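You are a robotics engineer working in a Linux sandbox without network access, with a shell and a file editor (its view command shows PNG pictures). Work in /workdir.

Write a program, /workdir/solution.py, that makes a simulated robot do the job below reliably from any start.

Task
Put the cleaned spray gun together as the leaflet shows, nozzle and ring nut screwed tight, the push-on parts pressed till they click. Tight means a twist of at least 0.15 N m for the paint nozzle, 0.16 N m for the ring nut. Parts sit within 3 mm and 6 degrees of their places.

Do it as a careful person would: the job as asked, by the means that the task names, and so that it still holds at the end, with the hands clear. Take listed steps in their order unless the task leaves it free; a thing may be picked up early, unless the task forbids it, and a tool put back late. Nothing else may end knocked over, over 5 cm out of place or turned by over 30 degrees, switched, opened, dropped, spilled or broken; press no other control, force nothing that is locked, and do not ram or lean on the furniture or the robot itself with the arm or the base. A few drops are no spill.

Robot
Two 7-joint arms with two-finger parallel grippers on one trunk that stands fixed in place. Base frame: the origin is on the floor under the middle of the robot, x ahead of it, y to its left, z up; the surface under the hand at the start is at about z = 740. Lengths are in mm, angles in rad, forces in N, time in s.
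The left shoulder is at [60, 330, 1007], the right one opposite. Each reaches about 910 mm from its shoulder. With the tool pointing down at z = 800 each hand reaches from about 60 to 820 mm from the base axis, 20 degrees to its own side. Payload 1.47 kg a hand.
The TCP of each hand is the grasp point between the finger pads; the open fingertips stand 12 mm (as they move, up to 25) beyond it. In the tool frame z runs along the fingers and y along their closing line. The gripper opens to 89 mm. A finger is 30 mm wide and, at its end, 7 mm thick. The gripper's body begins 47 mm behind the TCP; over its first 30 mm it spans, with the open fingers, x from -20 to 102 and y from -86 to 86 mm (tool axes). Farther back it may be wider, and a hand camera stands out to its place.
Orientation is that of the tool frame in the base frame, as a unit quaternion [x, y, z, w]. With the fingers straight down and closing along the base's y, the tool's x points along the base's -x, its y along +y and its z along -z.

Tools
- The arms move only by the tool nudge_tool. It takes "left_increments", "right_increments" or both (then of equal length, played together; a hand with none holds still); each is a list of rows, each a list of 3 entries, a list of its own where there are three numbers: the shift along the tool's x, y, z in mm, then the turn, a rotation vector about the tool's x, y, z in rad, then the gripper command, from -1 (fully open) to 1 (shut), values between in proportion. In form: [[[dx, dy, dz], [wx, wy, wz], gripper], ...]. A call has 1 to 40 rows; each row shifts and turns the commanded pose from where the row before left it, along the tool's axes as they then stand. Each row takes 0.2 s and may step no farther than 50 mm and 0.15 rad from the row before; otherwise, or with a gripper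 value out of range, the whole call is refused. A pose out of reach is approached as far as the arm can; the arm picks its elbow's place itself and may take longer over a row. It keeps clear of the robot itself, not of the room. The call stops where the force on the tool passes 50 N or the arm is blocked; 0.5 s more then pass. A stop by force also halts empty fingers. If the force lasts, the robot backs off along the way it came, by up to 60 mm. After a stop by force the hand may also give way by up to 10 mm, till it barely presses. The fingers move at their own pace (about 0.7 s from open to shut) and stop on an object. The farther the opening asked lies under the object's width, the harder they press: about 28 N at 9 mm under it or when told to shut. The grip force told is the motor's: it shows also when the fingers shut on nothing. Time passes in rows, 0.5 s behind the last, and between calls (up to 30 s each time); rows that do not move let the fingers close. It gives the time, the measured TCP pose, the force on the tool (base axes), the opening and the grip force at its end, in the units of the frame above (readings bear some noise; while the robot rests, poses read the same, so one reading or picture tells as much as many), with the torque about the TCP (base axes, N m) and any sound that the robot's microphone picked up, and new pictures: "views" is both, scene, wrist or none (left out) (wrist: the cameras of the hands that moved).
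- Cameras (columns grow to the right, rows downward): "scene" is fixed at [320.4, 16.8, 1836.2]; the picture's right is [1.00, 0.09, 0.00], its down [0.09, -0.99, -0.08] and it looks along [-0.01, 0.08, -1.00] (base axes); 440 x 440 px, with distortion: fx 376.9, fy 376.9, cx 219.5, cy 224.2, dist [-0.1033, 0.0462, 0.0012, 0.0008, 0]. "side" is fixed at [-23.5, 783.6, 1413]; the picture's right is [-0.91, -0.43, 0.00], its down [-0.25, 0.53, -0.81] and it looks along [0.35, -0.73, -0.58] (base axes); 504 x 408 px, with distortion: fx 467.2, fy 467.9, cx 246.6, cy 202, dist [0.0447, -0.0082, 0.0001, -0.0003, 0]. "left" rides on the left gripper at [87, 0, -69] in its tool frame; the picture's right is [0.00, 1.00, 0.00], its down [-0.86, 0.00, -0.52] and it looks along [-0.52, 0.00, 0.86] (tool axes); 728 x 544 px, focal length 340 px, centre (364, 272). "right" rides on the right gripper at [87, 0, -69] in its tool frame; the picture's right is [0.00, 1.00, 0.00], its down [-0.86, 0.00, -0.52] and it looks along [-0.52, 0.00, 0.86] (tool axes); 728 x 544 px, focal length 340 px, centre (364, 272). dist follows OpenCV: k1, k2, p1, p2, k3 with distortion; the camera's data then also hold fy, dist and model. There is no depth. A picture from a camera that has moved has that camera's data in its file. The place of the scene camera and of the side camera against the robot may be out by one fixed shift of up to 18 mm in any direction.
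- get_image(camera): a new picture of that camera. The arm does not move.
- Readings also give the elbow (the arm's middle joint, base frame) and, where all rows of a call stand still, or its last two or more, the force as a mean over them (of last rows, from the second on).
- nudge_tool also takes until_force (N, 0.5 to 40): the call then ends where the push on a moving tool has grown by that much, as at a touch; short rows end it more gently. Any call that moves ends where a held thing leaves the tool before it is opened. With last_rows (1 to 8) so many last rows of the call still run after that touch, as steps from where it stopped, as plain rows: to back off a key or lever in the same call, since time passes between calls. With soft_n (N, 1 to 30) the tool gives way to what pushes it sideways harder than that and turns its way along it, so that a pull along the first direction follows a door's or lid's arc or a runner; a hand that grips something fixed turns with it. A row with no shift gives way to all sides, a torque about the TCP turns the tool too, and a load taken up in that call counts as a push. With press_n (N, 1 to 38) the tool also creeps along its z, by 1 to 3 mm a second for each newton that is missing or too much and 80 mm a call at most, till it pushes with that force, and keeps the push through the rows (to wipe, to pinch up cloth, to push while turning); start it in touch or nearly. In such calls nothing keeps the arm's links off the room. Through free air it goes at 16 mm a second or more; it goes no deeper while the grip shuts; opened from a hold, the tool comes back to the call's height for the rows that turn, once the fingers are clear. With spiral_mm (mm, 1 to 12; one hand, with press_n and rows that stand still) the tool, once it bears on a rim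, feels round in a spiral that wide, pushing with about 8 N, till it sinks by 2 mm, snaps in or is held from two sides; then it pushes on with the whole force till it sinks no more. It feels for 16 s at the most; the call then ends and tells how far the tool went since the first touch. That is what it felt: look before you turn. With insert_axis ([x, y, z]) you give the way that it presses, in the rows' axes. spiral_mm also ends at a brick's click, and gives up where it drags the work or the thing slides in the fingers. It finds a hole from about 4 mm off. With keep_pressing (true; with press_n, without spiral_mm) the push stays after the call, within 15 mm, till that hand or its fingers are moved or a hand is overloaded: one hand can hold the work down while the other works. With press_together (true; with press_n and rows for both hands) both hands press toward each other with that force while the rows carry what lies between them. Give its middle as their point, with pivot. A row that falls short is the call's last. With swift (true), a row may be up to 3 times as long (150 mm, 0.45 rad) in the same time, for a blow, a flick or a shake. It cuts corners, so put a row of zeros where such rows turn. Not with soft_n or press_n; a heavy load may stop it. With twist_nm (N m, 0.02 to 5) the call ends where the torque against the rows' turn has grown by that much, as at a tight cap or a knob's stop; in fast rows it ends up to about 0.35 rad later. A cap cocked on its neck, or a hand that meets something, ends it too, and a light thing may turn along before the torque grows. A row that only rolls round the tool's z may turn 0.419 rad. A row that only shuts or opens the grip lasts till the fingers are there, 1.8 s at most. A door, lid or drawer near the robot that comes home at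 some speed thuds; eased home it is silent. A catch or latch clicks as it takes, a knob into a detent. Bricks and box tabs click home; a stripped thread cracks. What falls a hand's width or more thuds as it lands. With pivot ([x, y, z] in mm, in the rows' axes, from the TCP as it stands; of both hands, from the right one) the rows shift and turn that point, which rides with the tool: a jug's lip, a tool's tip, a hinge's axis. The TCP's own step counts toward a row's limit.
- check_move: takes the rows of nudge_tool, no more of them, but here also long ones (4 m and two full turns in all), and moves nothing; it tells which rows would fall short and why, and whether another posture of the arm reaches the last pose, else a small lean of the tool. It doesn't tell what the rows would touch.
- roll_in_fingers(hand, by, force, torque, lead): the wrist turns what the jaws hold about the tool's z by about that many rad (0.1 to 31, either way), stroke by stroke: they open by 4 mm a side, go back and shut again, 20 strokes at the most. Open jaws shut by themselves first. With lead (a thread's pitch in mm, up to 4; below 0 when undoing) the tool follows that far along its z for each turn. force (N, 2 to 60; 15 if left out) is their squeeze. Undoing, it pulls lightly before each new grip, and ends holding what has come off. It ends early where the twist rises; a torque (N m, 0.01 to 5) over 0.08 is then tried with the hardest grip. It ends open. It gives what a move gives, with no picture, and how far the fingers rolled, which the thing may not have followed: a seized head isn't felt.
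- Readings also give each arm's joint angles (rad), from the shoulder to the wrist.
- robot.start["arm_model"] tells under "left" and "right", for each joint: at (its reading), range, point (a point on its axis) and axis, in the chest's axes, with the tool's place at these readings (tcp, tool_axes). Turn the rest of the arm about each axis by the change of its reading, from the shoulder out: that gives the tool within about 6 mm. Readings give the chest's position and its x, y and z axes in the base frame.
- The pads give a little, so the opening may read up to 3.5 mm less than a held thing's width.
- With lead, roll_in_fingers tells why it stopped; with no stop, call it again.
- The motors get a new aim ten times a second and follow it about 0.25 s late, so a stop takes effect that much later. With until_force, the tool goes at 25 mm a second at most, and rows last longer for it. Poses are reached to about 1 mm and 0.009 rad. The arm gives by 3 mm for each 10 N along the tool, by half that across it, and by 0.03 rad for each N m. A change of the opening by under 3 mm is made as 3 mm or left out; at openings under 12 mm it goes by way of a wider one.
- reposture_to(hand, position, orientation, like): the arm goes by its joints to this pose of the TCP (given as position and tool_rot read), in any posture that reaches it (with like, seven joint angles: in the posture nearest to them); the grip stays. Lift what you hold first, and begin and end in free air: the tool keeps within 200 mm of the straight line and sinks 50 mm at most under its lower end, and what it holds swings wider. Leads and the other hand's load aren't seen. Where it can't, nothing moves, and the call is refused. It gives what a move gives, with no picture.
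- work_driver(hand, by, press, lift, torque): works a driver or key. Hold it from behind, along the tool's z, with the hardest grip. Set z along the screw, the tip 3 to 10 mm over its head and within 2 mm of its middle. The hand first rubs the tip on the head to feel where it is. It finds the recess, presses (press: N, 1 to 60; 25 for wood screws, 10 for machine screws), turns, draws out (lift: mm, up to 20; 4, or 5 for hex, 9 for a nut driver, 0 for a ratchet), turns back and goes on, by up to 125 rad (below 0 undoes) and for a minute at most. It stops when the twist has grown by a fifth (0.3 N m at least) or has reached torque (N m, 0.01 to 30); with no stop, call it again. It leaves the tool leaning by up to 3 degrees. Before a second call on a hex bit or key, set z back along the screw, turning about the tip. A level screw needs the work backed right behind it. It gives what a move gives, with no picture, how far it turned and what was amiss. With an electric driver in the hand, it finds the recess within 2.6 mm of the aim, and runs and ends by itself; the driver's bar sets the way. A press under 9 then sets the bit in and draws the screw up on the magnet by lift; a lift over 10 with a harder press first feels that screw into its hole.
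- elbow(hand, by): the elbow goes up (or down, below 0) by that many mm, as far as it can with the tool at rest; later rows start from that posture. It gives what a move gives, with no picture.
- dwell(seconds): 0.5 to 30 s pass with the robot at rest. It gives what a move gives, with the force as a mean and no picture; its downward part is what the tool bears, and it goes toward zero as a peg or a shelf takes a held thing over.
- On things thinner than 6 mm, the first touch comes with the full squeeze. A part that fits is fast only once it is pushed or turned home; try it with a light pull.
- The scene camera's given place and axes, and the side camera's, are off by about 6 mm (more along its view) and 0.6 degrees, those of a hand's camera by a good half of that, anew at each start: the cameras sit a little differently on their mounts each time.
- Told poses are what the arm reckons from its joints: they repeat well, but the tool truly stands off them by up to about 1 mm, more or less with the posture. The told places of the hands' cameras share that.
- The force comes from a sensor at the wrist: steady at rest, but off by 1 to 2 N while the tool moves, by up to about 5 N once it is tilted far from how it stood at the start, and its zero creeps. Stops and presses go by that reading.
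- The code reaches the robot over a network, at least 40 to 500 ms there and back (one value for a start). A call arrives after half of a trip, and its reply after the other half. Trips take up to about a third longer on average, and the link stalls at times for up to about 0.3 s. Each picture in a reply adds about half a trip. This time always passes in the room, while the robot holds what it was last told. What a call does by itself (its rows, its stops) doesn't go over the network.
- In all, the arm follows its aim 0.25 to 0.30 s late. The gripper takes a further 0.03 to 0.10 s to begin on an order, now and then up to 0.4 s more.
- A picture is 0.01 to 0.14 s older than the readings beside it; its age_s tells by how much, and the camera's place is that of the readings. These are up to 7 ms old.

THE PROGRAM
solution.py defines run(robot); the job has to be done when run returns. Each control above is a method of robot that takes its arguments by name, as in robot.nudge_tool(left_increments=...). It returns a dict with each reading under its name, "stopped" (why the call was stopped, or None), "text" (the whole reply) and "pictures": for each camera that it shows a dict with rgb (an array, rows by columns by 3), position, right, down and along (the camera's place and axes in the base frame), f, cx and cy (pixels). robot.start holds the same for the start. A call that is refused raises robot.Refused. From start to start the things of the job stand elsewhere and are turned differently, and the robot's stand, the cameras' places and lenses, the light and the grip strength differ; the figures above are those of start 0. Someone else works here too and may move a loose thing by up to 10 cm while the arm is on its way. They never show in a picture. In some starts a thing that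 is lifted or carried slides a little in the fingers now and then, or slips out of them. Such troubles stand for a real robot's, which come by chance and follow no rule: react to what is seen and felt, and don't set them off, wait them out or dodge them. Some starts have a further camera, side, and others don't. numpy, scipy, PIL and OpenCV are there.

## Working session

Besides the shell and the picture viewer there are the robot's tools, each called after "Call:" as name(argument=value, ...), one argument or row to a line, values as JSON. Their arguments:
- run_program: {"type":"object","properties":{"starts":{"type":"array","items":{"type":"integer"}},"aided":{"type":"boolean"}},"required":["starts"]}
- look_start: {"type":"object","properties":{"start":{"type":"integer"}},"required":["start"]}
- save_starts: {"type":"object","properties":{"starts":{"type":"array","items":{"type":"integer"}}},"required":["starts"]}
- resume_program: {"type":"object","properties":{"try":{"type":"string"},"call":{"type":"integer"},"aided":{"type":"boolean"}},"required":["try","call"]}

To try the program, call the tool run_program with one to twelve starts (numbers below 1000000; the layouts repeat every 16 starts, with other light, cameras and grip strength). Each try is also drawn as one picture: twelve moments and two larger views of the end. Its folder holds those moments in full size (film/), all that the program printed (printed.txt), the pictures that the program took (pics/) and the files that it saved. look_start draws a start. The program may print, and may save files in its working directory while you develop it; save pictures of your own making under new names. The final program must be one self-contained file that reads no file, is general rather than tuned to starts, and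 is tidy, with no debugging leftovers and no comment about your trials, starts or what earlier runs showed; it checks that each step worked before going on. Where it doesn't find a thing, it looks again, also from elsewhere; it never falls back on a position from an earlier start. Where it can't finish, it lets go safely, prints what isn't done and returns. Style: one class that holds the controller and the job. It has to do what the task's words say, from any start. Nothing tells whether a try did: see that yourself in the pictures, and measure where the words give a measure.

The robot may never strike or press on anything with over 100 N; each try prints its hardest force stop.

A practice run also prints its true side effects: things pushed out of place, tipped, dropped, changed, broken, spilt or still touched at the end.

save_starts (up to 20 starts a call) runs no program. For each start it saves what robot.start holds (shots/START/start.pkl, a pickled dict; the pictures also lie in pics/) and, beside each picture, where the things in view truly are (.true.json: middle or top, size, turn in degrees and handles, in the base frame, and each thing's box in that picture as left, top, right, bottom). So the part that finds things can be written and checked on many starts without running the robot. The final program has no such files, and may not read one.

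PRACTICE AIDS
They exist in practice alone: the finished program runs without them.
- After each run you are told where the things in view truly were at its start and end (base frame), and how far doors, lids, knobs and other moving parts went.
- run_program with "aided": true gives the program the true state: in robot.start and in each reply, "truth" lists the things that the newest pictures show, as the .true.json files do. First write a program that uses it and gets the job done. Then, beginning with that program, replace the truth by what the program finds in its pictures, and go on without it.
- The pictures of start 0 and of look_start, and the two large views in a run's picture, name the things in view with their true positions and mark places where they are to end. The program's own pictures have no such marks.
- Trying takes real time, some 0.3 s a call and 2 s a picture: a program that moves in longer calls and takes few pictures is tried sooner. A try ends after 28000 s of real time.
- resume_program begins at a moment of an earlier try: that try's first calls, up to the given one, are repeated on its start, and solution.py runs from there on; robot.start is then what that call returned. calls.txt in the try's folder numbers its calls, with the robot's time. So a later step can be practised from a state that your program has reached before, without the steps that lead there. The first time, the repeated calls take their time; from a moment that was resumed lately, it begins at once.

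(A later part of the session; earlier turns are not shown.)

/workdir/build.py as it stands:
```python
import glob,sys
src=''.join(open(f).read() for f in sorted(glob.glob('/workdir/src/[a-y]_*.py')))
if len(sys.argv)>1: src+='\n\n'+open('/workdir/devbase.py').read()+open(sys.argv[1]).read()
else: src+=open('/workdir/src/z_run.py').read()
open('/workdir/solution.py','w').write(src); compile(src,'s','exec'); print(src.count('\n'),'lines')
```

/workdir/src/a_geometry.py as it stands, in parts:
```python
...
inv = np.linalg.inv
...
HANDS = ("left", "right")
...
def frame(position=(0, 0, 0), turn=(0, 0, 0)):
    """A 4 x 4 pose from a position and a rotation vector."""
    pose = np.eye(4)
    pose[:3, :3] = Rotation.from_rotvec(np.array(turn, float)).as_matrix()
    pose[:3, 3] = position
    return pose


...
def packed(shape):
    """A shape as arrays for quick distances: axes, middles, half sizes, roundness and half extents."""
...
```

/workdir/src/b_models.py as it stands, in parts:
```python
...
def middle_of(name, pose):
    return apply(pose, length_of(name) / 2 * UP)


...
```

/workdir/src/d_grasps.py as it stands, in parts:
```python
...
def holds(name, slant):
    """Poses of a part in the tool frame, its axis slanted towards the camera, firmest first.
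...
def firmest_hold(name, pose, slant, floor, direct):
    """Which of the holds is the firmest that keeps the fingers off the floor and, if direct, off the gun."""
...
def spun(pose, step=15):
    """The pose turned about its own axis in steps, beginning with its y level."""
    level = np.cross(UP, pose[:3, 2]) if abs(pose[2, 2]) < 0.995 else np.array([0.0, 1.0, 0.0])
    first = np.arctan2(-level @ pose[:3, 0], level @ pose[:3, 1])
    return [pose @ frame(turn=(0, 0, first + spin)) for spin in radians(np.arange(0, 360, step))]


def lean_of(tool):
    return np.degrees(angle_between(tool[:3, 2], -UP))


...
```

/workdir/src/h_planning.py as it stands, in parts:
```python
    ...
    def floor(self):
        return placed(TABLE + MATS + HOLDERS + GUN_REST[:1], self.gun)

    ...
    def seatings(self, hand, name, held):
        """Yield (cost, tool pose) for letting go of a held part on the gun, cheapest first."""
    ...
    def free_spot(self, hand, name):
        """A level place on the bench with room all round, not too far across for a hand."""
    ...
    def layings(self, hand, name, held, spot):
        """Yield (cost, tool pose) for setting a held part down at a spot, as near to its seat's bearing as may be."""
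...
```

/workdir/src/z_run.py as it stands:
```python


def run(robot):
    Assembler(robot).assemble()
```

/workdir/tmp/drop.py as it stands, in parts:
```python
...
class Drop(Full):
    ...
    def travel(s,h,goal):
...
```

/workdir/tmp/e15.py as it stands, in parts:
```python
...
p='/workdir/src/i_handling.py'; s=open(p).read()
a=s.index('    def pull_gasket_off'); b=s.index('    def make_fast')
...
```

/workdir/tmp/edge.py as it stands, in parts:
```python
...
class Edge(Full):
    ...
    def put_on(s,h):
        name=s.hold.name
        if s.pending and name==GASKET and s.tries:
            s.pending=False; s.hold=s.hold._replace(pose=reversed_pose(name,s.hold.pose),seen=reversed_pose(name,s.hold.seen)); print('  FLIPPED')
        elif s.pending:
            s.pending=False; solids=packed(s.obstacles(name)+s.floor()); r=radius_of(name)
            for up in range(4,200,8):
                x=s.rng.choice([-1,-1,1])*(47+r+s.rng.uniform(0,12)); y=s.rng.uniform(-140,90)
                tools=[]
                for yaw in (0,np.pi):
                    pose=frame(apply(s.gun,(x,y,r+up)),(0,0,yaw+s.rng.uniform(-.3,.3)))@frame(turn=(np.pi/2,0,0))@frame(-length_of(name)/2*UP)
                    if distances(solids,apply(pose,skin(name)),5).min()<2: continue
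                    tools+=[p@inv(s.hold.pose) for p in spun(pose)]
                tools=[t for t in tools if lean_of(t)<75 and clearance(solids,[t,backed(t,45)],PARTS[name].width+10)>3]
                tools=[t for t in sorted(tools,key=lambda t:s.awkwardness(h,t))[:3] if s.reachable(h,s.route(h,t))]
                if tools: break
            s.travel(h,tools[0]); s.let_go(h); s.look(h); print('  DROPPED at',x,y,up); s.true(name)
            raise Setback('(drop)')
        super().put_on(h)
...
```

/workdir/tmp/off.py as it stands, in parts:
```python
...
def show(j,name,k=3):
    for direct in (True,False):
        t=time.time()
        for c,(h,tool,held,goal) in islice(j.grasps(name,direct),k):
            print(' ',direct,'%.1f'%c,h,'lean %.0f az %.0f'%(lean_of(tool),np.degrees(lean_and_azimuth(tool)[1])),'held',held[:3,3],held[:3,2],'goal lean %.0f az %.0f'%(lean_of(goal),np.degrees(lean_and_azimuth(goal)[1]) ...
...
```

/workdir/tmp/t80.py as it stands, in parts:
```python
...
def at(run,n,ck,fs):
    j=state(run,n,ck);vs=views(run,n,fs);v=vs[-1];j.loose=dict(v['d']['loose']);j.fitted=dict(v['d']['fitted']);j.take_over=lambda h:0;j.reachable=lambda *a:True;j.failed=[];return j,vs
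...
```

Call:
run_program(
  starts=[81,82,83,84],
  aided=true,
)

```text
start 81: the program ran to its end; ended at 211 s after 127 calls; force stops 0; side effects: hg filter is still touched; picture: runs/071_start81/film.png
truly, at the start (base frame, mm): valve spring middle [595.0, 234.0, 764.0], turned -30.0 degrees; valve stem middle [660.0, 14.0, 766.0], turned 148.0 degrees; nozzle seal middle [375.0, 290.0, 757.0], turned -90.0 degrees; air baffle middle [445.0, -49.0, 746.0], turned 46.0 degrees; air cap middle [361.0, 407.0, 761.0], turned -173.0 degrees; air filter middle [548.0, 212.0, 767.0], turned 101.0 degrees; paint nozzle middle [567.0, -153.0, 751.0], turned 104.0 degrees; ring nut middle [411.0, -143.0, 754.0], turned -165.0 degrees; filter cover middle [427.0, 59.0, 750.0], turned 19.0 degrees; fan knob middle [310.0, 213.0, 748.0], turned 143.0 degrees; cup gasket middle [573.0, -267.0, 775.0], turned -180.0 degrees; suction tube middle [464.0, -260.0, 763.0], turned 0.0 degrees; tube strainer middle [381.0, -264.0, 764.0], turned 180.0 degrees; leaflet middle [795.0, -83.0, 873.0], turned -87.0 degrees
truly, at the end (base frame, mm): valve spring middle [595.0, 234.0, 764.0], turned -30.0 degrees; valve stem middle [660.0, 14.0, 766.0], turned 148.0 degrees; nozzle seal middle [375.0, 290.0, 757.0], turned -90.0 degrees; air baffle middle [445.0, -49.0, 746.0], turned 46.0 degrees; air cap middle [361.0, 407.0, 761.0], turned -173.0 degrees; air filter middle [547.0, 212.0, 834.0], turned 102.0 degrees; paint nozzle middle [567.0, -153.0, 751.0], turned 104.0 degrees; ring nut middle [411.0, -143.0, 754.0], turned -165.0 degrees; filter cover middle [427.0, 59.0, 750.0], turned 19.0 degrees; fan knob middle [469.0, 10.0, 819.0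], turned 143.0 degrees; cup gasket middle [573.0, -267.0, 775.0], turned -180.0 degrees; suction tube middle [464.0, -260.0, 763.0], turned 0.0 degrees; tube strainer middle [381.0, -264.0, 764.0], turned 180.0 degrees; flow cup middle [560.0, 510.0, 781.0], turned -90.0 degrees; paint sieve middle [460.0, 510.0, 762.0], turned -90.0 degrees; bubble level middle [380.0, 510.0, 759.0], turned -90.0 degrees
FAILED: ['CRASH'] t=211

start 82: the program ran to its end; ended at 241 s after 129 calls; force stops 0; side effects: hg filter is still touched; picture: runs/071_start82/film.png
truly, at the start (base frame, mm): valve spring middle [291.0, 503.0, 758.0], turned 127.0 degrees; valve stem middle [368.0, 521.0, 766.0], turned -156.0 degrees; nozzle seal middle [275.0, 440.0, 757.0], turned -90.0 degrees; air baffle middle [433.0, 331.0, 752.0], turned 30.0 degrees; air cap middle [228.0, 292.0, 765.0], turned -99.0 degrees; air filter middle [483.0, 227.0, 761.0], turned -6.0 degrees; paint nozzle middle [557.0, 232.0, 754.0], turned 166.0 degrees; ring nut middle [515.0, 141.0, 754.0], turned 62.0 degrees; filter cover middle [259.0, 116.0, 750.0], turned 126.0 degrees; fan knob middle [512.0, 25.0, 748.0], turned 36.0 degrees; cup gasket middle [473.0, -117.0, 775.0], turned -180.0 degrees; suction tube middle [364.0, -110.0, 763.0], turned 0.0 degrees; tube strainer middle [281.0, -114.0, 764.0], turned 180.0 degrees; leaflet middle [711.0, 143.0, 873.0], turned -86.0 degrees; flow cup middle [460.0, 660.0, 781.0], turned -90.0 degrees; paint sieve middle [360.0, 660.0, 762.0], turned -90.0 degrees
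truly, at the end (base frame, mm): valve spring middle [291.0, 503.0, 758.0], turned 127.0 degrees; valve stem middle [368.0, 521.0, 766.0], turned -156.0 degrees; nozzle seal middle [275.0, 440.0, 757.0], turned -90.0 degrees; air baffle middle [433.0, 331.0, 752.0], turned 30.0 degrees; air cap middle [228.0, 292.0, 765.0], turned -99.0 degrees; air filter middle [483.0, 227.0, 828.0], turned -6.0 degrees; paint nozzle middle [557.0, 232.0, 754.0], turned 166.0 degrees; ring nut middle [515.0, 141.0, 754.0], turned 62.0 degrees; filter cover middle [259.0, 116.0, 750.0], turned 126.0 degrees; fan knob middle [369.0, 160.0, 819.0], turned 135.0 degrees; cup gasket middle [473.0, -117.0, 775.0], turned -180.0 degrees; suction tube middle [364.0, -110.0, 763.0], turned 0.0 degrees; tube strainer middle [281.0, -114.0, 764.0], turned 180.0 degrees; leaflet middle [711.0, 143.0, 873.0], turned -86.0 degrees; flow cup middle [460.0, 660.0, 781.0], turned -90.0 degrees
FAILED: ['CRASH'] t=240

start 83: the program ran to its end; ended at 271 s after 129 calls; force stops 0; side effects: hg filter is still touched; picture: runs/071_start83/film.png
truly, at the start (base frame, mm): valve spring middle [473.0, 211.0, 764.0], turned 81.0 degrees; valve stem middle [476.0, 99.0, 772.0], turned 140.0 degrees; nozzle seal middle [325.0, 240.0, 757.0], turned -90.0 degrees; air baffle middle [362.0, 13.0, 746.0], turned -118.0 degrees; air cap middle [646.0, 277.0, 761.0], turned 146.0 degrees; air filter middle [561.0, 201.0, 767.0], turned 96.0 degrees; paint nozzle middle [514.0, 323.0, 754.0], turned 43.0 degrees; ring nut middle [420.0, 152.0, 760.0], turned -85.0 degrees; filter cover middle [331.0, 357.0, 750.0], turned 12.0 degrees; fan knob middle [534.0, -13.0, 748.0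], turned 62.0 degrees; cup gasket middle [523.0, -317.0, 775.0], turned 180.0 degrees; suction tube middle [414.0, -310.0, 763.0], turned 0.0 degrees; tube strainer middle [331.0, -314.0, 764.0], turned 180.0 degrees; flow cup middle [510.0, 460.0, 781.0], turned -90.0 degrees; paint sieve middle [410.0, 460.0, 762.0], turned -90.0 degrees; bubble level middle [330.0, 460.0, 759.0], turned -90.0 degrees
truly, at the end (base frame, mm): valve spring middle [473.0, 211.0, 764.0], turned 81.0 degrees; valve stem middle [476.0, 99.0, 772.0], turned 140.0 degrees; nozzle seal middle [325.0, 240.0, 757.0], turned -90.0 degrees; air baffle middle [362.0, 13.0, 746.0], turned -118.0 degrees; air cap middle [646.0, 277.0, 761.0], turned 146.0 degrees; air filter middle [561.0, 201.0, 834.0], turned 96.0 degrees; paint nozzle middle [514.0, 323.0, 754.0], turned 43.0 degrees; ring nut middle [420.0, 152.0, 760.0], turned -85.0 degrees; filter cover middle [331.0, 357.0, 750.0], turned 12.0 degrees; fan knob middle [419.0, -40.0, 819.0], turned -163.0 degrees; cup gasket middle [523.0, -317.0, 775.0], turned 180.0 degrees; suction tube middle [414.0, -310.0, 763.0], turned 0.0 degrees; tube strainer middle [331.0, -314.0, 764.0], turned 180.0 degrees; flow cup middle [510.0, 460.0, 781.0], turned -90.0 degrees; leaflet middle [747.0, -39.0, 873.0], turned -84.0 degrees; paint sieve middle [410.0, 460.0, 762.0], turned -90.0 degrees
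FAILED: ['CRASH'] t=270

start 84: the program ran to its end; ended at 215 s after 128 calls; force stops 0; side effects: hg filter is still touched; picture: runs/071_start84/film.png
truly, at the start (base frame, mm): valve spring middle [595.0, 60.0, 758.0], turned -148.0 degrees; valve stem middle [485.0, 501.0, 766.0], turned -6.0 degrees; nozzle seal middle [375.0, 390.0, 757.0], turned -90.0 degrees; air baffle middle [595.0, 197.0, 746.0], turned 97.0 degrees; air cap middle [483.0, 345.0, 767.0], turned -69.0 degrees; air filter middle [552.0, 264.0, 767.0], turned -45.0 degrees; paint nozzle middle [628.0, 466.0, 754.0], turned 59.0 degrees; ring nut middle [412.0, 140.0, 754.0], turned -171.0 degrees; filter cover middle [611.0, 398.0, 756.0], turned -106.0 degrees; fan knob middle [344.0, 317.0, 754.0], turned 26.0 degrees; cup gasket middle [573.0, -167.0, 775.0], turned -180.0 degrees; suction tube middle [464.0, -160.0, 763.0], turned 0.0 degrees; tube strainer middle [381.0, -164.0, 764.0], turned 180.0 degrees
truly, at the end (base frame, mm): valve spring middle [595.0, 60.0, 758.0], turned -148.0 degrees; valve stem middle [485.0, 501.0, 766.0], turned -6.0 degrees; nozzle seal middle [375.0, 390.0, 757.0], turned -90.0 degrees; air baffle middle [595.0, 197.0, 746.0], turned 97.0 degrees; air cap middle [483.0, 345.0, 767.0], turned -69.0 degrees; air filter middle [552.0, 264.0, 834.0], turned -45.0 degrees; paint nozzle middle [628.0, 466.0, 754.0], turned 59.0 degrees; ring nut middle [412.0, 140.0, 754.0], turned -171.0 degrees; filter cover middle [611.0, 398.0, 756.0], turned -106.0 degrees; fan knob middle [469.0, 110.0, 819.0], turned 26.0 degrees; cup gasket middle [573.0, -167.0, 775.0], turned -180.0 degrees; suction tube middle [464.0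, -160.0, 763.0], turned 0.0 degrees; tube strainer middle [381.0, -164.0, 764.0], turned 180.0 degrees; leaflet middle [781.0, 84.0, 873.0], turned -103.0 degrees; flow cup middle [560.0, 610.0, 781.0], turned -90.0 degrees; paint sieve middle [460.0, 610.0, 762.0], turned -90.0 degrees
FAILED: ['CRASH'] t=215
```

```bash
cd /workdir; python3 - <<'E'
s=open('tmp/edge.py').read()
s=s.replace("for yaw in (0,np.pi):","for yaw,tilt in product((0,np.pi),(1.57,1.2,0.8)):")
s=s.replace("@frame(turn=(np.pi/2,0,0))@frame(-length","@frame(turn=(tilt,0,0))@frame(-length")
s=s.replace("range(4,200,8)","range(4,200,4)")
s=s.replace("            s.travel(h,tools[0])","            if not tools: return super().put_on(h)\n            s.travel(h,tools[0])")
open('tmp/edge.py','w').write(s)
E
python3 build.py tmp/edge.py
```

```text
2197 lines
```

Call:
run_program(
  starts=[81,82,83,84],
  aided=true,
)

```text
start 81: the program ran to its end; ended at 1548 s after 936 calls; force stops 0; side effects: none; picture: runs/072_start81/film.png
truly, at the start (base frame, mm): valve spring middle [595.0, 234.0, 764.0], turned -30.0 degrees; valve stem middle [660.0, 14.0, 766.0], turned 148.0 degrees; nozzle seal middle [375.0, 290.0, 757.0], turned -90.0 degrees; air baffle middle [445.0, -49.0, 746.0], turned 46.0 degrees; air cap middle [361.0, 407.0, 761.0], turned -173.0 degrees; air filter middle [548.0, 212.0, 767.0], turned 101.0 degrees; paint nozzle middle [567.0, -153.0, 751.0], turned 104.0 degrees; ring nut middle [411.0, -143.0, 754.0], turned -165.0 degrees; filter cover middle [427.0, 59.0, 750.0], turned 19.0 degrees; fan knob middle [310.0, 213.0, 748.0], turned 143.0 degrees; cup gasket middle [573.0, -267.0, 775.0], turned -180.0 degrees; suction tube middle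 [464.0, -260.0, 763.0], turned 0.0 degrees; tube strainer middle [381.0, -264.0, 764.0], turned 180.0 degrees; leaflet middle [795.0, -83.0, 873.0], turned -87.0 degrees
truly, at the end (base frame, mm): valve spring middle [525.0, 10.0, 863.0], turned -148.0 degrees; valve stem middle [525.0, 11.0, 882.0], turned -179.0 degrees; nozzle seal middle [525.0, 11.0, 867.0], turned -114.0 degrees; air baffle middle [525.0, 10.0, 871.0], turned -180.0 degrees; air cap middle [525.0, 10.0, 898.0], turned 89.0 degrees; air filter middle [525.0, 70.0, 811.0], turned 69.0 degrees; paint nozzle middle [525.0, 10.0, 890.0], turned 103.0 degrees; ring nut middle [525.0, 10.0, 872.0], turned -143.0 degrees; filter cover middle [525.0, 70.0, 827.0], turned 19.0 degrees; fan knob middle [469.0, 10.0, 819.0], turned 143.0 degrees; cup gasket middle [525.0, -64.0, 840.0], turned 0.0 degrees; suction tube middle [525.0, -112.0, 840.0], turned 1.0 degrees; tube strainer middle [525.0, -164.0, 840.0], turned 19.0 degrees; leaflet middle [795.0, -83.0, 873.0], turned -87.0 degrees; bubble level middle [380.0, 510.0, 759.0], turned -90.0 degrees; paint sieve middle [460.0, 510.0, 762.0], turned -90.0 degrees
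FAILED: [] t=1547

start 82: the program ran to its end; ended at 1347 s after 845 calls; force stops 0; side effects: none; picture: runs/072_start82/film.png
truly, at the start (base frame, mm): valve spring middle [291.0, 503.0, 758.0], turned 127.0 degrees; valve stem middle [368.0, 521.0, 766.0], turned -156.0 degrees; nozzle seal middle [275.0, 440.0, 757.0], turned -90.0 degrees; air baffle middle [433.0, 331.0, 752.0], turned 30.0 degrees; air cap middle [228.0, 292.0, 765.0], turned -99.0 degrees; air filter middle [483.0, 227.0, 761.0], turned -6.0 degrees; paint nozzle middle [557.0, 232.0, 754.0], turned 166.0 degrees; ring nut middle [515.0, 141.0, 754.0], turned 62.0 degrees; filter cover middle [259.0, 116.0, 750.0], turned 126.0 degrees; fan knob middle [512.0, 25.0, 748.0], turned 36.0 degrees; cup gasket middle [473.0, -117.0, 775.0], turned -180.0 degrees; suction tube middle [364.0, -110.0, 763.0], turned 0.0 degrees; tube strainer middle [281.0, -114.0, 764.0], turned 180.0 degrees; leaflet middle [711.0, 143.0, 873.0], turned -86.0 degrees; flow cup middle [460.0, 660.0, 781.0], turned -90.0 degrees; paint sieve middle [360.0, 660.0, 762.0], turned -90.0 degrees
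truly, at the end (base frame, mm): valve spring middle [305.0, 82.0, 746.0], turned -134.0 degrees; valve stem middle [368.0, 521.0, 766.0], turned -156.0 degrees; nozzle seal middle [275.0, 440.0, 757.0], turned -90.0 degrees; air baffle middle [433.0, 331.0, 752.0], turned 30.0 degrees; air cap middle [228.0, 292.0, 765.0], turned -99.0 degrees; air filter middle [426.0, 220.0, 811.0], turned -52.0 degrees; paint nozzle middle [557.0, 232.0, 754.0], turned 166.0 degrees; ring nut middle [515.0, 141.0, 754.0], turned 62.0 degrees; filter cover middle [425.0, 220.0, 827.0], turned 113.0 degrees; fan knob middle [369.0, 160.0, 819.0], turned 39.0 degrees; cup gasket middle [425.0, 86.0, 840.0], turned 180.0 degrees; suction tube middle [425.0, 38.0, 840.0], turned 0.0 degrees; tube strainer middle [425.0, -14.0, 840.0], turned 178.0 degrees; leaflet middle [711.0, 143.0, 873.0], turned -86.0 degrees
FAILED: ['valve spring: something has been moved'] t=1346

start 83: the program ran to its end; ended at 1096 s after 567 calls; force stops 0; side effects: none; picture: runs/072_start83/film.png
truly, at the start (base frame, mm): valve spring middle [473.0, 211.0, 764.0], turned 81.0 degrees; valve stem middle [476.0, 99.0, 772.0], turned 140.0 degrees; nozzle seal middle [325.0, 240.0, 757.0], turned -90.0 degrees; air baffle middle [362.0, 13.0, 746.0], turned -118.0 degrees; air cap middle [646.0, 277.0, 761.0], turned 146.0 degrees; air filter middle [561.0, 201.0, 767.0], turned 96.0 degrees; paint nozzle middle [514.0, 323.0, 754.0], turned 43.0 degrees; ring nut middle [420.0, 152.0, 760.0], turned -85.0 degrees; filter cover middle [331.0, 357.0, 750.0], turned 12.0 degrees; fan knob middle [534.0, -13.0, 748.0], turned 62.0 degrees; cup gasket middle [523.0,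 -317.0, 775.0], turned 180.0 degrees; suction tube middle [414.0, -310.0, 763.0], turned 0.0 degrees; tube strainer middle [331.0, -314.0, 764.0], turned 180.0 degrees; flow cup middle [510.0, 460.0, 781.0], turned -90.0 degrees; paint sieve middle [410.0, 460.0, 762.0], turned -90.0 degrees; bubble level middle [330.0, 460.0, 759.0], turned -90.0 degrees
truly, at the end (base frame, mm): valve spring middle [355.0, -120.0, 746.0], turned -180.0 degrees; valve stem middle [476.0, 99.0, 772.0], turned 140.0 degrees; nozzle seal middle [325.0, 240.0, 757.0], turned -90.0 degrees; air baffle middle [362.0, 13.0, 746.0], turned -118.0 degrees; air cap middle [646.0, 277.0, 761.0], turned 146.0 degrees; air filter middle [475.0, 20.0, 811.0], turned -11.0 degrees; paint nozzle middle [514.0, 323.0, 754.0], turned 43.0 degrees; ring nut middle [420.0, 152.0, 760.0], turned -85.0 degrees; filter cover middle [475.0, 20.0, 827.0], turned -49.0 degrees; fan knob middle [419.0, -40.0, 819.0], turned -162.0 degrees; cup gasket middle [523.0, -317.0, 775.0], turned 180.0 degrees; suction tube middle [414.0, -310.0, 763.0], turned 0.0 degrees; tube strainer middle [331.0, -314.0, 764.0], turned 180.0 degrees; bubble level middle [330.0, 460.0, 759.0], turned -90.0 degrees; paint sieve middle [410.0, 460.0, 762.0], turned -90.0 degrees; flow cup middle [510.0, 460.0, 781.0], turned -90.0 degrees
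FAILED: ["valve spring: it doesn't lie as planned", 'CRASH'] t=1095

start 84: the program ran to its end; ended at 2161 s after 1183 calls; force stops 0; side effects: none; picture: runs/072_start84/film.png
truly, at the start (base frame, mm): valve spring middle [595.0, 60.0, 758.0], turned -148.0 degrees; valve stem middle [485.0, 501.0, 766.0], turned -6.0 degrees; nozzle seal middle [375.0, 390.0, 757.0], turned -90.0 degrees; air baffle middle [595.0, 197.0, 746.0], turned 97.0 degrees; air cap middle [483.0, 345.0, 767.0], turned -69.0 degrees; air filter middle [552.0, 264.0, 767.0], turned -45.0 degrees; paint nozzle middle [628.0, 466.0, 754.0], turned 59.0 degrees; ring nut middle [412.0, 140.0, 754.0], turned -171.0 degrees; filter cover middle [611.0, 398.0, 756.0], turned -106.0 degrees; fan knob middle [344.0, 317.0, 754.0], turned 26.0 degrees; cup gasket middle [573.0, -167.0, 775.0], turned -180.0 degrees; suction tube middle [464.0, -160.0, 763.0], turned 0.0 degrees; tube strainer middle [381.0, -164.0, 764.0], turned 180.0 degrees
truly, at the end (base frame, mm): valve spring middle [525.0, 110.0, 863.0], turned -81.0 degrees; valve stem middle [448.0, 150.0, 746.0], turned -7.0 degrees; nozzle seal middle [375.0, 390.0, 757.0], turned -90.0 degrees; air baffle middle [595.0, 197.0, 746.0], turned 97.0 degrees; air cap middle [483.0, 345.0, 767.0], turned -69.0 degrees; air filter middle [525.0, 170.0, 811.0], turned -116.0 degrees; paint nozzle middle [628.0, 466.0, 754.0], turned 59.0 degrees; ring nut middle [412.0, 140.0, 754.0], turned -171.0 degrees; filter cover middle [525.0, 170.0, 827.0], turned -165.0 degrees; fan knob middle [469.0, 110.0, 819.0], turned 26.0 degrees; cup gasket middle [525.0, 36.0, 840.0], turned -180.0 degrees; suction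 tube middle [525.0, -12.0, 840.0], turned 0.0 degrees; tube strainer middle [525.0, -64.0, 840.0], turned 0.0 degrees; leaflet middle [781.0, 84.0, 873.0], turned -103.0 degrees; bubble level middle [380.0, 610.0, 759.0], turned -90.0 degrees; paint sieve middle [460.0, 610.0, 762.0], turned -90.0 degrees
FAILED: ["valve stem: it isn't to be found"] t=2160
```

```bash
cd /workdir; grep -A22 Traceback runs/072_start83/log.txt | tail -9 | cut -c1-160; cat > s <<'E'
#!/bin/bash
# s RUN START part [n]: short story of a part
awk -v p="$3" '/^=====/{on=($0 ~ p)} on' runs/$1_start$2/log.txt | awk '/^look/{n=substr($3,4,index($3,"_")-4)} /candidate|perch/{split($0,a," "); if (a[4]>0.45 && $0!=last) print n, $0; last=$0; next} /watch/{if ($NF<0.26) print n,$0; next} /SETBACK|plan|pressing|TRUTH|drag |short|CMP loc|FLIP|inserted|pushed/{print n, $0}' | sed -e 's/  */ /g' -e 's/candidate [a-z]* [a-z]*/c/' -e "s/ [a-z]* $3//" -e 's/ held .*//' | cut -c1-100 | head -${4:-30}
E
chmod +x s; for n in 81 82 84; do echo == $n; ./s 072 $n gasket | grep -e short -e SETB -e FLIP -e CMP; done; grep -h -A1 ' drag ' runs/072_*/log.txt | grep drag; grep -h pressing runs/072_*/log.txt
```

```text
              ^^^^^^^^^^^^^^^^^^^^^^^^^^^^^^^^^^^^^^^^^^^^^^^^^^^^^^^^^^^^^^^^^^
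  File "solution.py", line 2124, in call
    r=super().call(name,**k); s.calls+=1
  File "solution.py", line 919, in call
    reply = getattr(self.robot, name)(**arguments)
           ~~~~~~~~~~~~^^
== 81
219 CMP located err [ 0.21 0.27 -0.15] tilt est 88.8 true 90.0
221 FLIPPED
229 gasket short 9.361886052584882
230 gasket short 0.6734958276344649
231 CMP located err [ 0.23 -2.62 -0.04] tilt est 90.0 true 90.0
232 SETBACK it doesn't click
== 82
220 CMP located err [ 0.7 1.05 -0.47] tilt est 90.4 true 90.0
222 FLIPPED
230 gasket short 9.020975675474904
231 gasket short 0.17570266089075304
232 CMP located err [ 0.84 -2.29 -0.37] tilt est 90.0 true 90.0
233 SETBACK it doesn't click
== 84
333 CMP located err [1.06 0.47 0.32] tilt est 91.9 true 90.0
335 FLIPPED
343 gasket short 9.331601145565624
344 gasket short 0.34563097349075633
345 CMP located err [ 1.21 -4.21 0.41] tilt est 90.0 true 90.0
346 SETBACK it doesn't click
   drag 4.803197707049719 63.0 [-45.   0.   0.]
   drag 6.360274628863273 40.1 [-31.82 -31.82   0.  ]
   drag 3.8996740481915158 40.1 [-31.82 -31.82   0.  ]
   drag 5.780603890824137 47.6 [ 17.22 -41.57   0.  ]
   drag 8.25737103158848 47.6 [17.22 41.57  0.  ]
   drag 8.7937367395546 47.6 [17.22 41.57  0.  ]
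   drag 6.523579603824016 47.6 [ -0. -45.   0.]
   drag 8.826667280463841 47.6 [ -0. -45.   0.]
   drag 6.579514779274682 47.6 [ -0. -45.   0.]
   drag 6.717522149074617 47.6 [ -0. -45.   0.]
   drag 8.02155214879686 47.6 [ -0. -45.   0.]
   drag 8.84926223854244 0 [ 0. 45.  0.]
   drag 10.523340163109328 63.0 None
   drag 10.190208702728693 63.0 None
   drag 13.44137514514394 0 [ 0. 45.  0.]
   drag 12.586303650710018 0 [ 0. 45.  0.]
   drag 3.176390810957042 0 [ 17.22 -41.57   0.  ]
   pressing [0.4 0.  1. ] 50.7 0.0 [-45.   0.   0.]
   pressing [ 0.4  0.5 -0.7] 28.1 0.0 [-31.82 -31.82   0.  ]
   pressing [ 0.   0.2 -0.4] 28.2 0.0 [-31.82 -31.82   0.  ]
   pressing [-0.4 -0.3  0.1] 35.9 0.0 [ 17.22 -41.57   0.  ]
   pressing [ 0.4 -1.   0.3] 35.9 0.0 [17.22 41.57  0.  ]
   pressing [-0.8 -0.4 -0.3] 36.0 0.0 [ -0. -45.   0.]
   pressing [-1.8  0.5  3.7] 0.0 -1.3499120933320228 [ 0. 45.  0.]
   pressing [-2.5  0.2  4.1] 0.0 -2.071701658888969 [ 0. 45.  0.]
   pressing [-2.1 -0.5  3.5] 0.0 4.245696359590738 [ 17.22 -41.57   0.  ]
```

```bash
cd /workdir; ./s 072 82 spring 26; echo; ./s 072 83 spring 26; echo; ./s 072 84 stem 26
```

```text
 plan left direct True lean 0 az 30
101 watch 0.25
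102 CMP located err [ 0.92 1.36 -0.65] tilt est 0.0 true 0.0
105 TRUTH [-74.81 46.89 6.47] foot/top [-2. 14.] tilt 90 yaw 25.0
105 SETBACK (drop)
109 c 0.54 [-71.34 43.31 6.75] [-0.42 0.91 0.04]
109 plan left direct False lean 27 az 115
110 watch 0.23
111 SETBACK it doesn't lie as planned
112 plan left direct False lean 15 az -66
115 watch 0.19
118 c 0.54 [-73.86 48.94 6.42] [-0.43 0.9 -0.02]
118 c 0.54 [-73.84 48.9 6.05] [-0.43 0.9 -0. ]
118 SETBACK something has been moved
119 plan left direct False lean 15 az 115
122 watch 0.25
122 CMP located err [-0.16 1.13 0.45] tilt est 88.0 true 90.0
128 c 0.51 [-26.96 89.4 21.08] [ 1. 0. -0.01]
128 plan right direct False lean 15 az -180
130 watch 0.06
133 c 0.61 [-117.34 -79.28 6.18] [ 0.71 -0.7 0.01]
133 SETBACK something has been moved
134 plan left direct False lean 0 az -44
137 CMP located err [0.78 0.62 0.09] tilt est 88.5 true 90.0
143 c 0.52 [-118.71 -79.11 6.7 ] [ 0.7 -0.71 -0.06]
143 plan left direct False lean 3 az -45

 plan left direct True lean 0 az -15
074 CMP located err [-0.81 0.95 -0.59] tilt est 0.0 true 0.0
077 TRUTH [58.45 34.37 6.41] foot/top [-2. 14.] tilt 90 yaw -178.0
077 SETBACK (drop)
081 c 0.47 [60.33 34.87 6.63] [-0.04 1. -0.03]
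081 plan: none 0.7s
081 drag 5.780603890824137 47.6 [ 17.22 -41.57 0. ]
082 watch 0.23
084 watch 0.23
084 pressing [-0.4 -0.3 0.1] 35.9 0.0 [ 17.22 -41.57 0. ]
087 c 0.70 [75.47 -7.25 6.58] [-0.07 1. 0.04]
087 c 0.69 [75.48 -7.28 6.64] [-0.07 1. 0.04]
087 plan: none 0.7s
087 drag 8.25737103158848 47.6 [17.22 41.57 0. ]
089 watch 0.20
092 c 0.52 [74.85 -6.98 7.97] [-0.08 0.99 0.13]
092 c 0.55 [ 75.46 -12.13 6.4 ] [-0.07 1. 0.03]
092 c 0.57 [-222.65 79.87 6.06] [ 0. 1. -0.]
092 SETBACK something has been moved
093 plan right direct False lean 0 az 90
094 watch 0.22
095 watch 0.02
108 c 0.63 [75.16 -7.87 6.99] [-0.06 1. -0.02]
108 SETBACK something has been moved
109 plan: none 0.6s
109 drag 8.7937367395546 47.6 [17.22 41.57 0. ]

 plan left direct True lean 0 az 15
173 CMP located err [ 0.78 -1.21 -0.18] tilt est 0.0 true 0.0
176 TRUTH [-78.17 40.81 6.69] foot/top [-4. 17.] tilt 83 yaw 1.0
176 SETBACK (drop)
180 c 0.67 [-75.87 40.14 7.54] [-0.03 0.99 0.16]
180 plan: none 0.6s
180 drag 8.84926223854244 0 [ 0. 45. 0.]
183 pressing [-1.8 0.5 3.7] 0.0 -1.3499120933320228 [ 0. 45. 0.]
186 c 0.67 [-76.57 39.93 6.87] [-0.02 0.99 0.13]
186 plan: none 0.4s
186 drag 10.523340163109328 63.0 None
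186 SETBACK there is no way to take it
190 c 0.67 [-76.69 39.84 6.78] [-0.01 0.99 0.13]
190 c 0.67 [-76.67 39.9 6.99] [-0.01 0.99 0.14]
190 drag 10.190208702728693 63.0 None
190 SETBACK there is no way to take it
194 c 0.55 [-77.03 40.19 7.22] [0.01 0.98 0.18]
194 c 0.59 [-78.16 38.84 7.42] [ 0.21 0.97 -0.12]
204 c 0.53 [-77.04 40.18 7.98] [0.05 0.98 0.21]
204 c 0.61 [-77.21 38.62 7.72] [ 0.09 0.99 -0.13]
219 c 0.57 [-76.09 40.18 7.01] [-0.01 0.98 0.17]
219 c 0.76 [-77.37 40.21 7.14] [0.08 0.98 0.17]
219 plan: none 0.7s
219 drag 13.44137514514394 0 [ 0. 45. 0.]
221 watch 0.25
224 c 0.71 [-76.84 39.89 7.9 ] [0.1 0.98 0.17]
```

```bash
cd /workdir; grep -A60 Traceback runs/072_start83/log.txt | grep -v '\^\^\|~~' | tail -22 | cut -c1-260 | grep -v '^    '; grep -B12 Traceback runs/072_start83/log.txt | cut -c1-200; ./s 072 82 spring 80 | tail -54 | grep -v ' watch'
```

```text
During handling of the above exception, another exception occurred:

Traceback (most recent call last):
  File "solution.py", line 2191, in run
  File "solution.py", line 2091, in stand_clear
  File "solution.py", line 1030, in park
  File "solution.py", line 1022, in reposture
  File "solution.py", line 2124, in call
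  File "solution.py", line 919, in call
Refused: it found no way there; nothing moved
END t=1095 real=689
  CMP held w=12.1 s0=0.43 valve spring err [-0.35  1.65  0.09] tilt est 87.0 true 90.0
FAILED valve spring: it doesn't lie as planned
TRUTH valve spring [-119.55  -80.63   74.41] foot/top [65. 82.] tilt 90 yaw -178.0
move right True [ 354.72 -117.4   791.71] [-0.18  0.52 -0.08] [ 0.1  0.3 -0.1]   
look right my/182_lay_down_spring bias [-0.84  0.7  -0.63]
   track stayed 0.36 score 0.32
  CMP held w=12.1 s0=0.43 valve spring err [-1.01  1.1   0.7 ] tilt est 89.8 true 93.0
   >> nudge_tool stopped in row 17 (right hand): the force on the tool changed by as much as was asked; the commanded pose now lies on the row's line, as far along as the tool got
move right False [ 354.16 -117.1   751.78] [-0.2  0.3 16.6] [0.2 0.  0.3] {'until_force': 3} stopped in row 17 (right hand): the force on the tool changed by as much as was asked; the commanded pose n
grip right 21.6 21.1 0.1 [ 0.1 -0.1  0. ]
move right True [ 353.77 -116.99  813.37] [-0.21 -0.21 -0.2 ] [-0.1  0.1 -0.4]   
move right True [ 353.77 -116.99 1070.  ] [ 0.99  0.59 -0.33] [ 0.3 -0.2 -0.1]   
Traceback (most recent call last):
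--
    try: j.mount(name); j.done.append(name)
         ~~~~~~~^^^^^^
  File "solution.py", line 2158, in mount
    super().mount(name)
    ~~~~~~~~~~~~~^^^^^^
  File "<string>", line 7, in mount
  File "solution.py", line 2081, in mount
    raise Setback(f"{name}: {setback}")
<run_path>.Setback: valve spring: it doesn't lie as planned

During handling of the above exception, another exception occurred:

Traceback (most recent call last):
102 CMP located err [ 0.92 1.36 -0.65] tilt est 0.0 true 0.0
105 TRUTH [-74.81 46.89 6.47] foot/top [-2. 14.] tilt 90 yaw 25.0
105 SETBACK (drop)
109 c 0.54 [-71.34 43.31 6.75] [-0.42 0.91 0.04]
109 plan left direct False lean 27 az 115
111 SETBACK it doesn't lie as planned
112 plan left direct False lean 15 az -66
118 c 0.54 [-73.86 48.94 6.42] [-0.43 0.9 -0.02]
118 c 0.54 [-73.84 48.9 6.05] [-0.43 0.9 -0. ]
118 SETBACK something has been moved
119 plan left direct False lean 15 az 115
122 CMP located err [-0.16 1.13 0.45] tilt est 88.0 true 90.0
128 c 0.51 [-26.96 89.4 21.08] [ 1. 0. -0.01]
128 plan right direct False lean 15 az -180
133 c 0.61 [-117.34 -79.28 6.18] [ 0.71 -0.7 0.01]
133 SETBACK something has been moved
134 plan left direct False lean 0 az -44
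137 CMP located err [0.78 0.62 0.09] tilt est 88.5 true 90.0
143 c 0.52 [-118.71 -79.11 6.7 ] [ 0.7 -0.71 -0.06]
143 plan left direct False lean 3 az -45
146 CMP located err [0.55 1.28 0.07] tilt est 88.5 true 90.0
152 c 0.53 [-118.71 -78.96 6.77] [ 0.7 -0.71 -0.07]
152 c 0.53 [-118.71 -78.96 6.75] [ 0.7 -0.71 -0.07]
152 c 0.49 [-26.95 89.55 21.1 ] [ 1. -0. -0.]
152 plan left direct False lean 4 az -46
155 CMP located err [0.46 1.16 0.48] tilt est 87.3 true 90.0
171 c 0.56 [-119.39 -78.63 6.22] [ 0.72 -0.7 0.01]
171 c 0.55 [-119.25 -78.72 6.35] [ 0.72 -0.69 0.03]
171 plan left direct False lean 1 az -44
174 CMP located err [0.87 0.79 0.06] tilt est 87.9 true 90.0
190 c 0.56 [-119.1 -78.84 6.22] [ 0.72 -0.69 0.01]
190 c 0.54 [-119.07 -78.84 6.23] [ 0.72 -0.69 0.02]
190 plan left direct False lean 0 az -44
193 CMP located err [1.39 1.23 0.27] tilt est 87.4 true 90.0
199 c 0.50 [-119.55 -77.89 6.15] [ 0.72 -0.7 0.03]
199 c 0.50 [-119.62 -77.86 6.22] [ 0.72 -0.7 0.04]
199 plan left direct False lean 2 az -44
202 CMP located err [0.69 0.93 0.21] tilt est 87.3 true 90.0
208 c 0.56 [-118.35 -80.68 6.08] [ 0.72 -0.69 0. ]
208 c 0.57 [-118.39 -80.64 6.1 ] [ 0.72 -0.69 -0. ]
208 plan left direct False lean 0 az -44
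211 CMP located err [ 1.26 -0.04 1.21] tilt est 84.7 true 90.0
217 c 0.49 [-27.01 89.57 21.06] [ 1. -0. -0.01]
217 TRUTH [-120.81 -79.11 6.47] foot/top [-2. 14.] tilt 90 yaw -134.0
```

```bash
cd /workdir; cat > tmp/t84.py <<'E'
exec(open('/workdir/tmp/t80.py').read().split("if __name__")[0])
name='valve spring'
for run,n,f in (('072',82,144),('072',83,178)):
    j,vs=at(run,n,'spring',[f]); j.laid_down=True
    print(middle_of(name,j.loose[name])-j.gun[:3,3],j.gun[:3,3],j.loose[name][:3,2],[j.free_spot(h,name)-j.gun[:3,3] for h in HANDS]); show(j,name,4)
    for slant in (0,15,30,45,60,75,90):
        P,F,O=holds(name,slant); print(slant,len(P),O.sum(),F[O].max() if O.any() else None,end=' | ')
        held=P[np.flatnonzero(O)[0]] if O.any() else P[0]
        for h in HANDS: print('seat %.1f'%next(j.seatings(h,name,held),(np.inf,))[0],'lay %.1f'%next(j.layings(h,name,held,j.free_spot(h,name)),(np.inf,))[0],end=' ')
        r=[firmest_hold(name,p,slant,packed(j.floor()),True) for p in spun(j.loose[name]) if lean_of(p@inv(P[0]))<62]
        print([round(F[i],2) for i in r if i is not None])
E
python3 tmp/t84.py; grep -c unreachable runs/072_start82/log.txt; grep unreachable runs/072_start82/log.txt | tail -32 | head -4 | sed 's/np.float64//g'
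```

```text
[-118.71  -79.11    6.7 ] [425.81 161.11 739.53] [ 0.7  -0.71 -0.06] [array([-119.97,  -80.04,    0.  ]), array([-119.97,  -80.04,    0.  ])]
  False 22.3 left lean 3 az -45 held [-20.     0.    21.44] [ 1. -0. -0.] goal lean 0 az -45 1.1s
  False 24.4 right lean 3 az 135 held [16.    0.   21.44] [-1. -0. -0.] goal lean 0 az 90 1.1s
  False 24.5 right lean 3 az -45 held [-20.     0.    21.44] [ 1. -0. -0.] goal lean 0 az 90 1.1s
  False 24.6 left lean 12 az -45 held [-10.39   0.    19.28] [ 0.97 -0.    0.26] goal lean 15 az -45 1.1s
0 1653 377 1.0 | seat 0.4 lay 0.0 seat 1.8 lay 0.9 []
15 1824 263 1.0 | seat 1.7 lay 1.4 seat 3.2 lay 2.3 []
30 1777 158 1.0 | seat 3.6 lay 3.5 seat 5.0 lay 4.1 []
45 1617 25 0.8679393923933999 | seat 6.0 lay 5.7 seat 7.2 lay 6.2 []
60 1441 0 None | seat inf lay 8.2 seat inf lay 8.7 []
75 1267 0 None | seat inf lay inf seat inf lay inf []
90 1147 0 None | seat inf lay 22.0 seat inf lay 23.0 []
[-120.2   -79.15    6.22] [474.55 -39.37 739.59] [-0.01  1.   -0.01] [array([-120.07,  -79.9 ,    0.  ]), array([-120.07,  -79.9 ,    0.  ])]
  False 22.4 right lean 1 az 90 held [-20.     0.    21.44] [ 1. -0. -0.] goal lean 0 az 90 0.8s
  False 23.0 right lean 1 az -90 held [16.    0.   21.44] [-1. -0. -0.] goal lean 0 az 90 0.8s
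  False 24.5 left lean 1 az -90 held [16.    0.   21.44] [-1. -0. -0.] goal lean 0 az -45 0.8s
  False 25.1 right lean 14 az 90 held [-14.39   0.    19.78] [ 0.97 -0.    0.26] goal lean 15 az 45 0.8s
0 1653 377 1.0 | seat 1.0 lay 1.1 seat 0.5 lay 0.0 []
15 1824 263 1.0 | seat 2.3 lay 2.6 seat 1.8 lay 1.5 []
30 1777 158 1.0 | seat 4.1 lay 4.4 seat 3.6 lay 3.4 [np.float64(0.45)]
45 1617 25 0.8679393923933999 | seat 6.4 lay 6.5 seat 5.9 lay 5.7 []
60 1441 0 None | seat inf lay 9.0 seat inf lay 8.2 []
75 1267 0 None | seat inf lay inf seat inf lay inf []
90 1147 0 None | seat inf lay 23.2 seat inf lay 22.2 []
0
```

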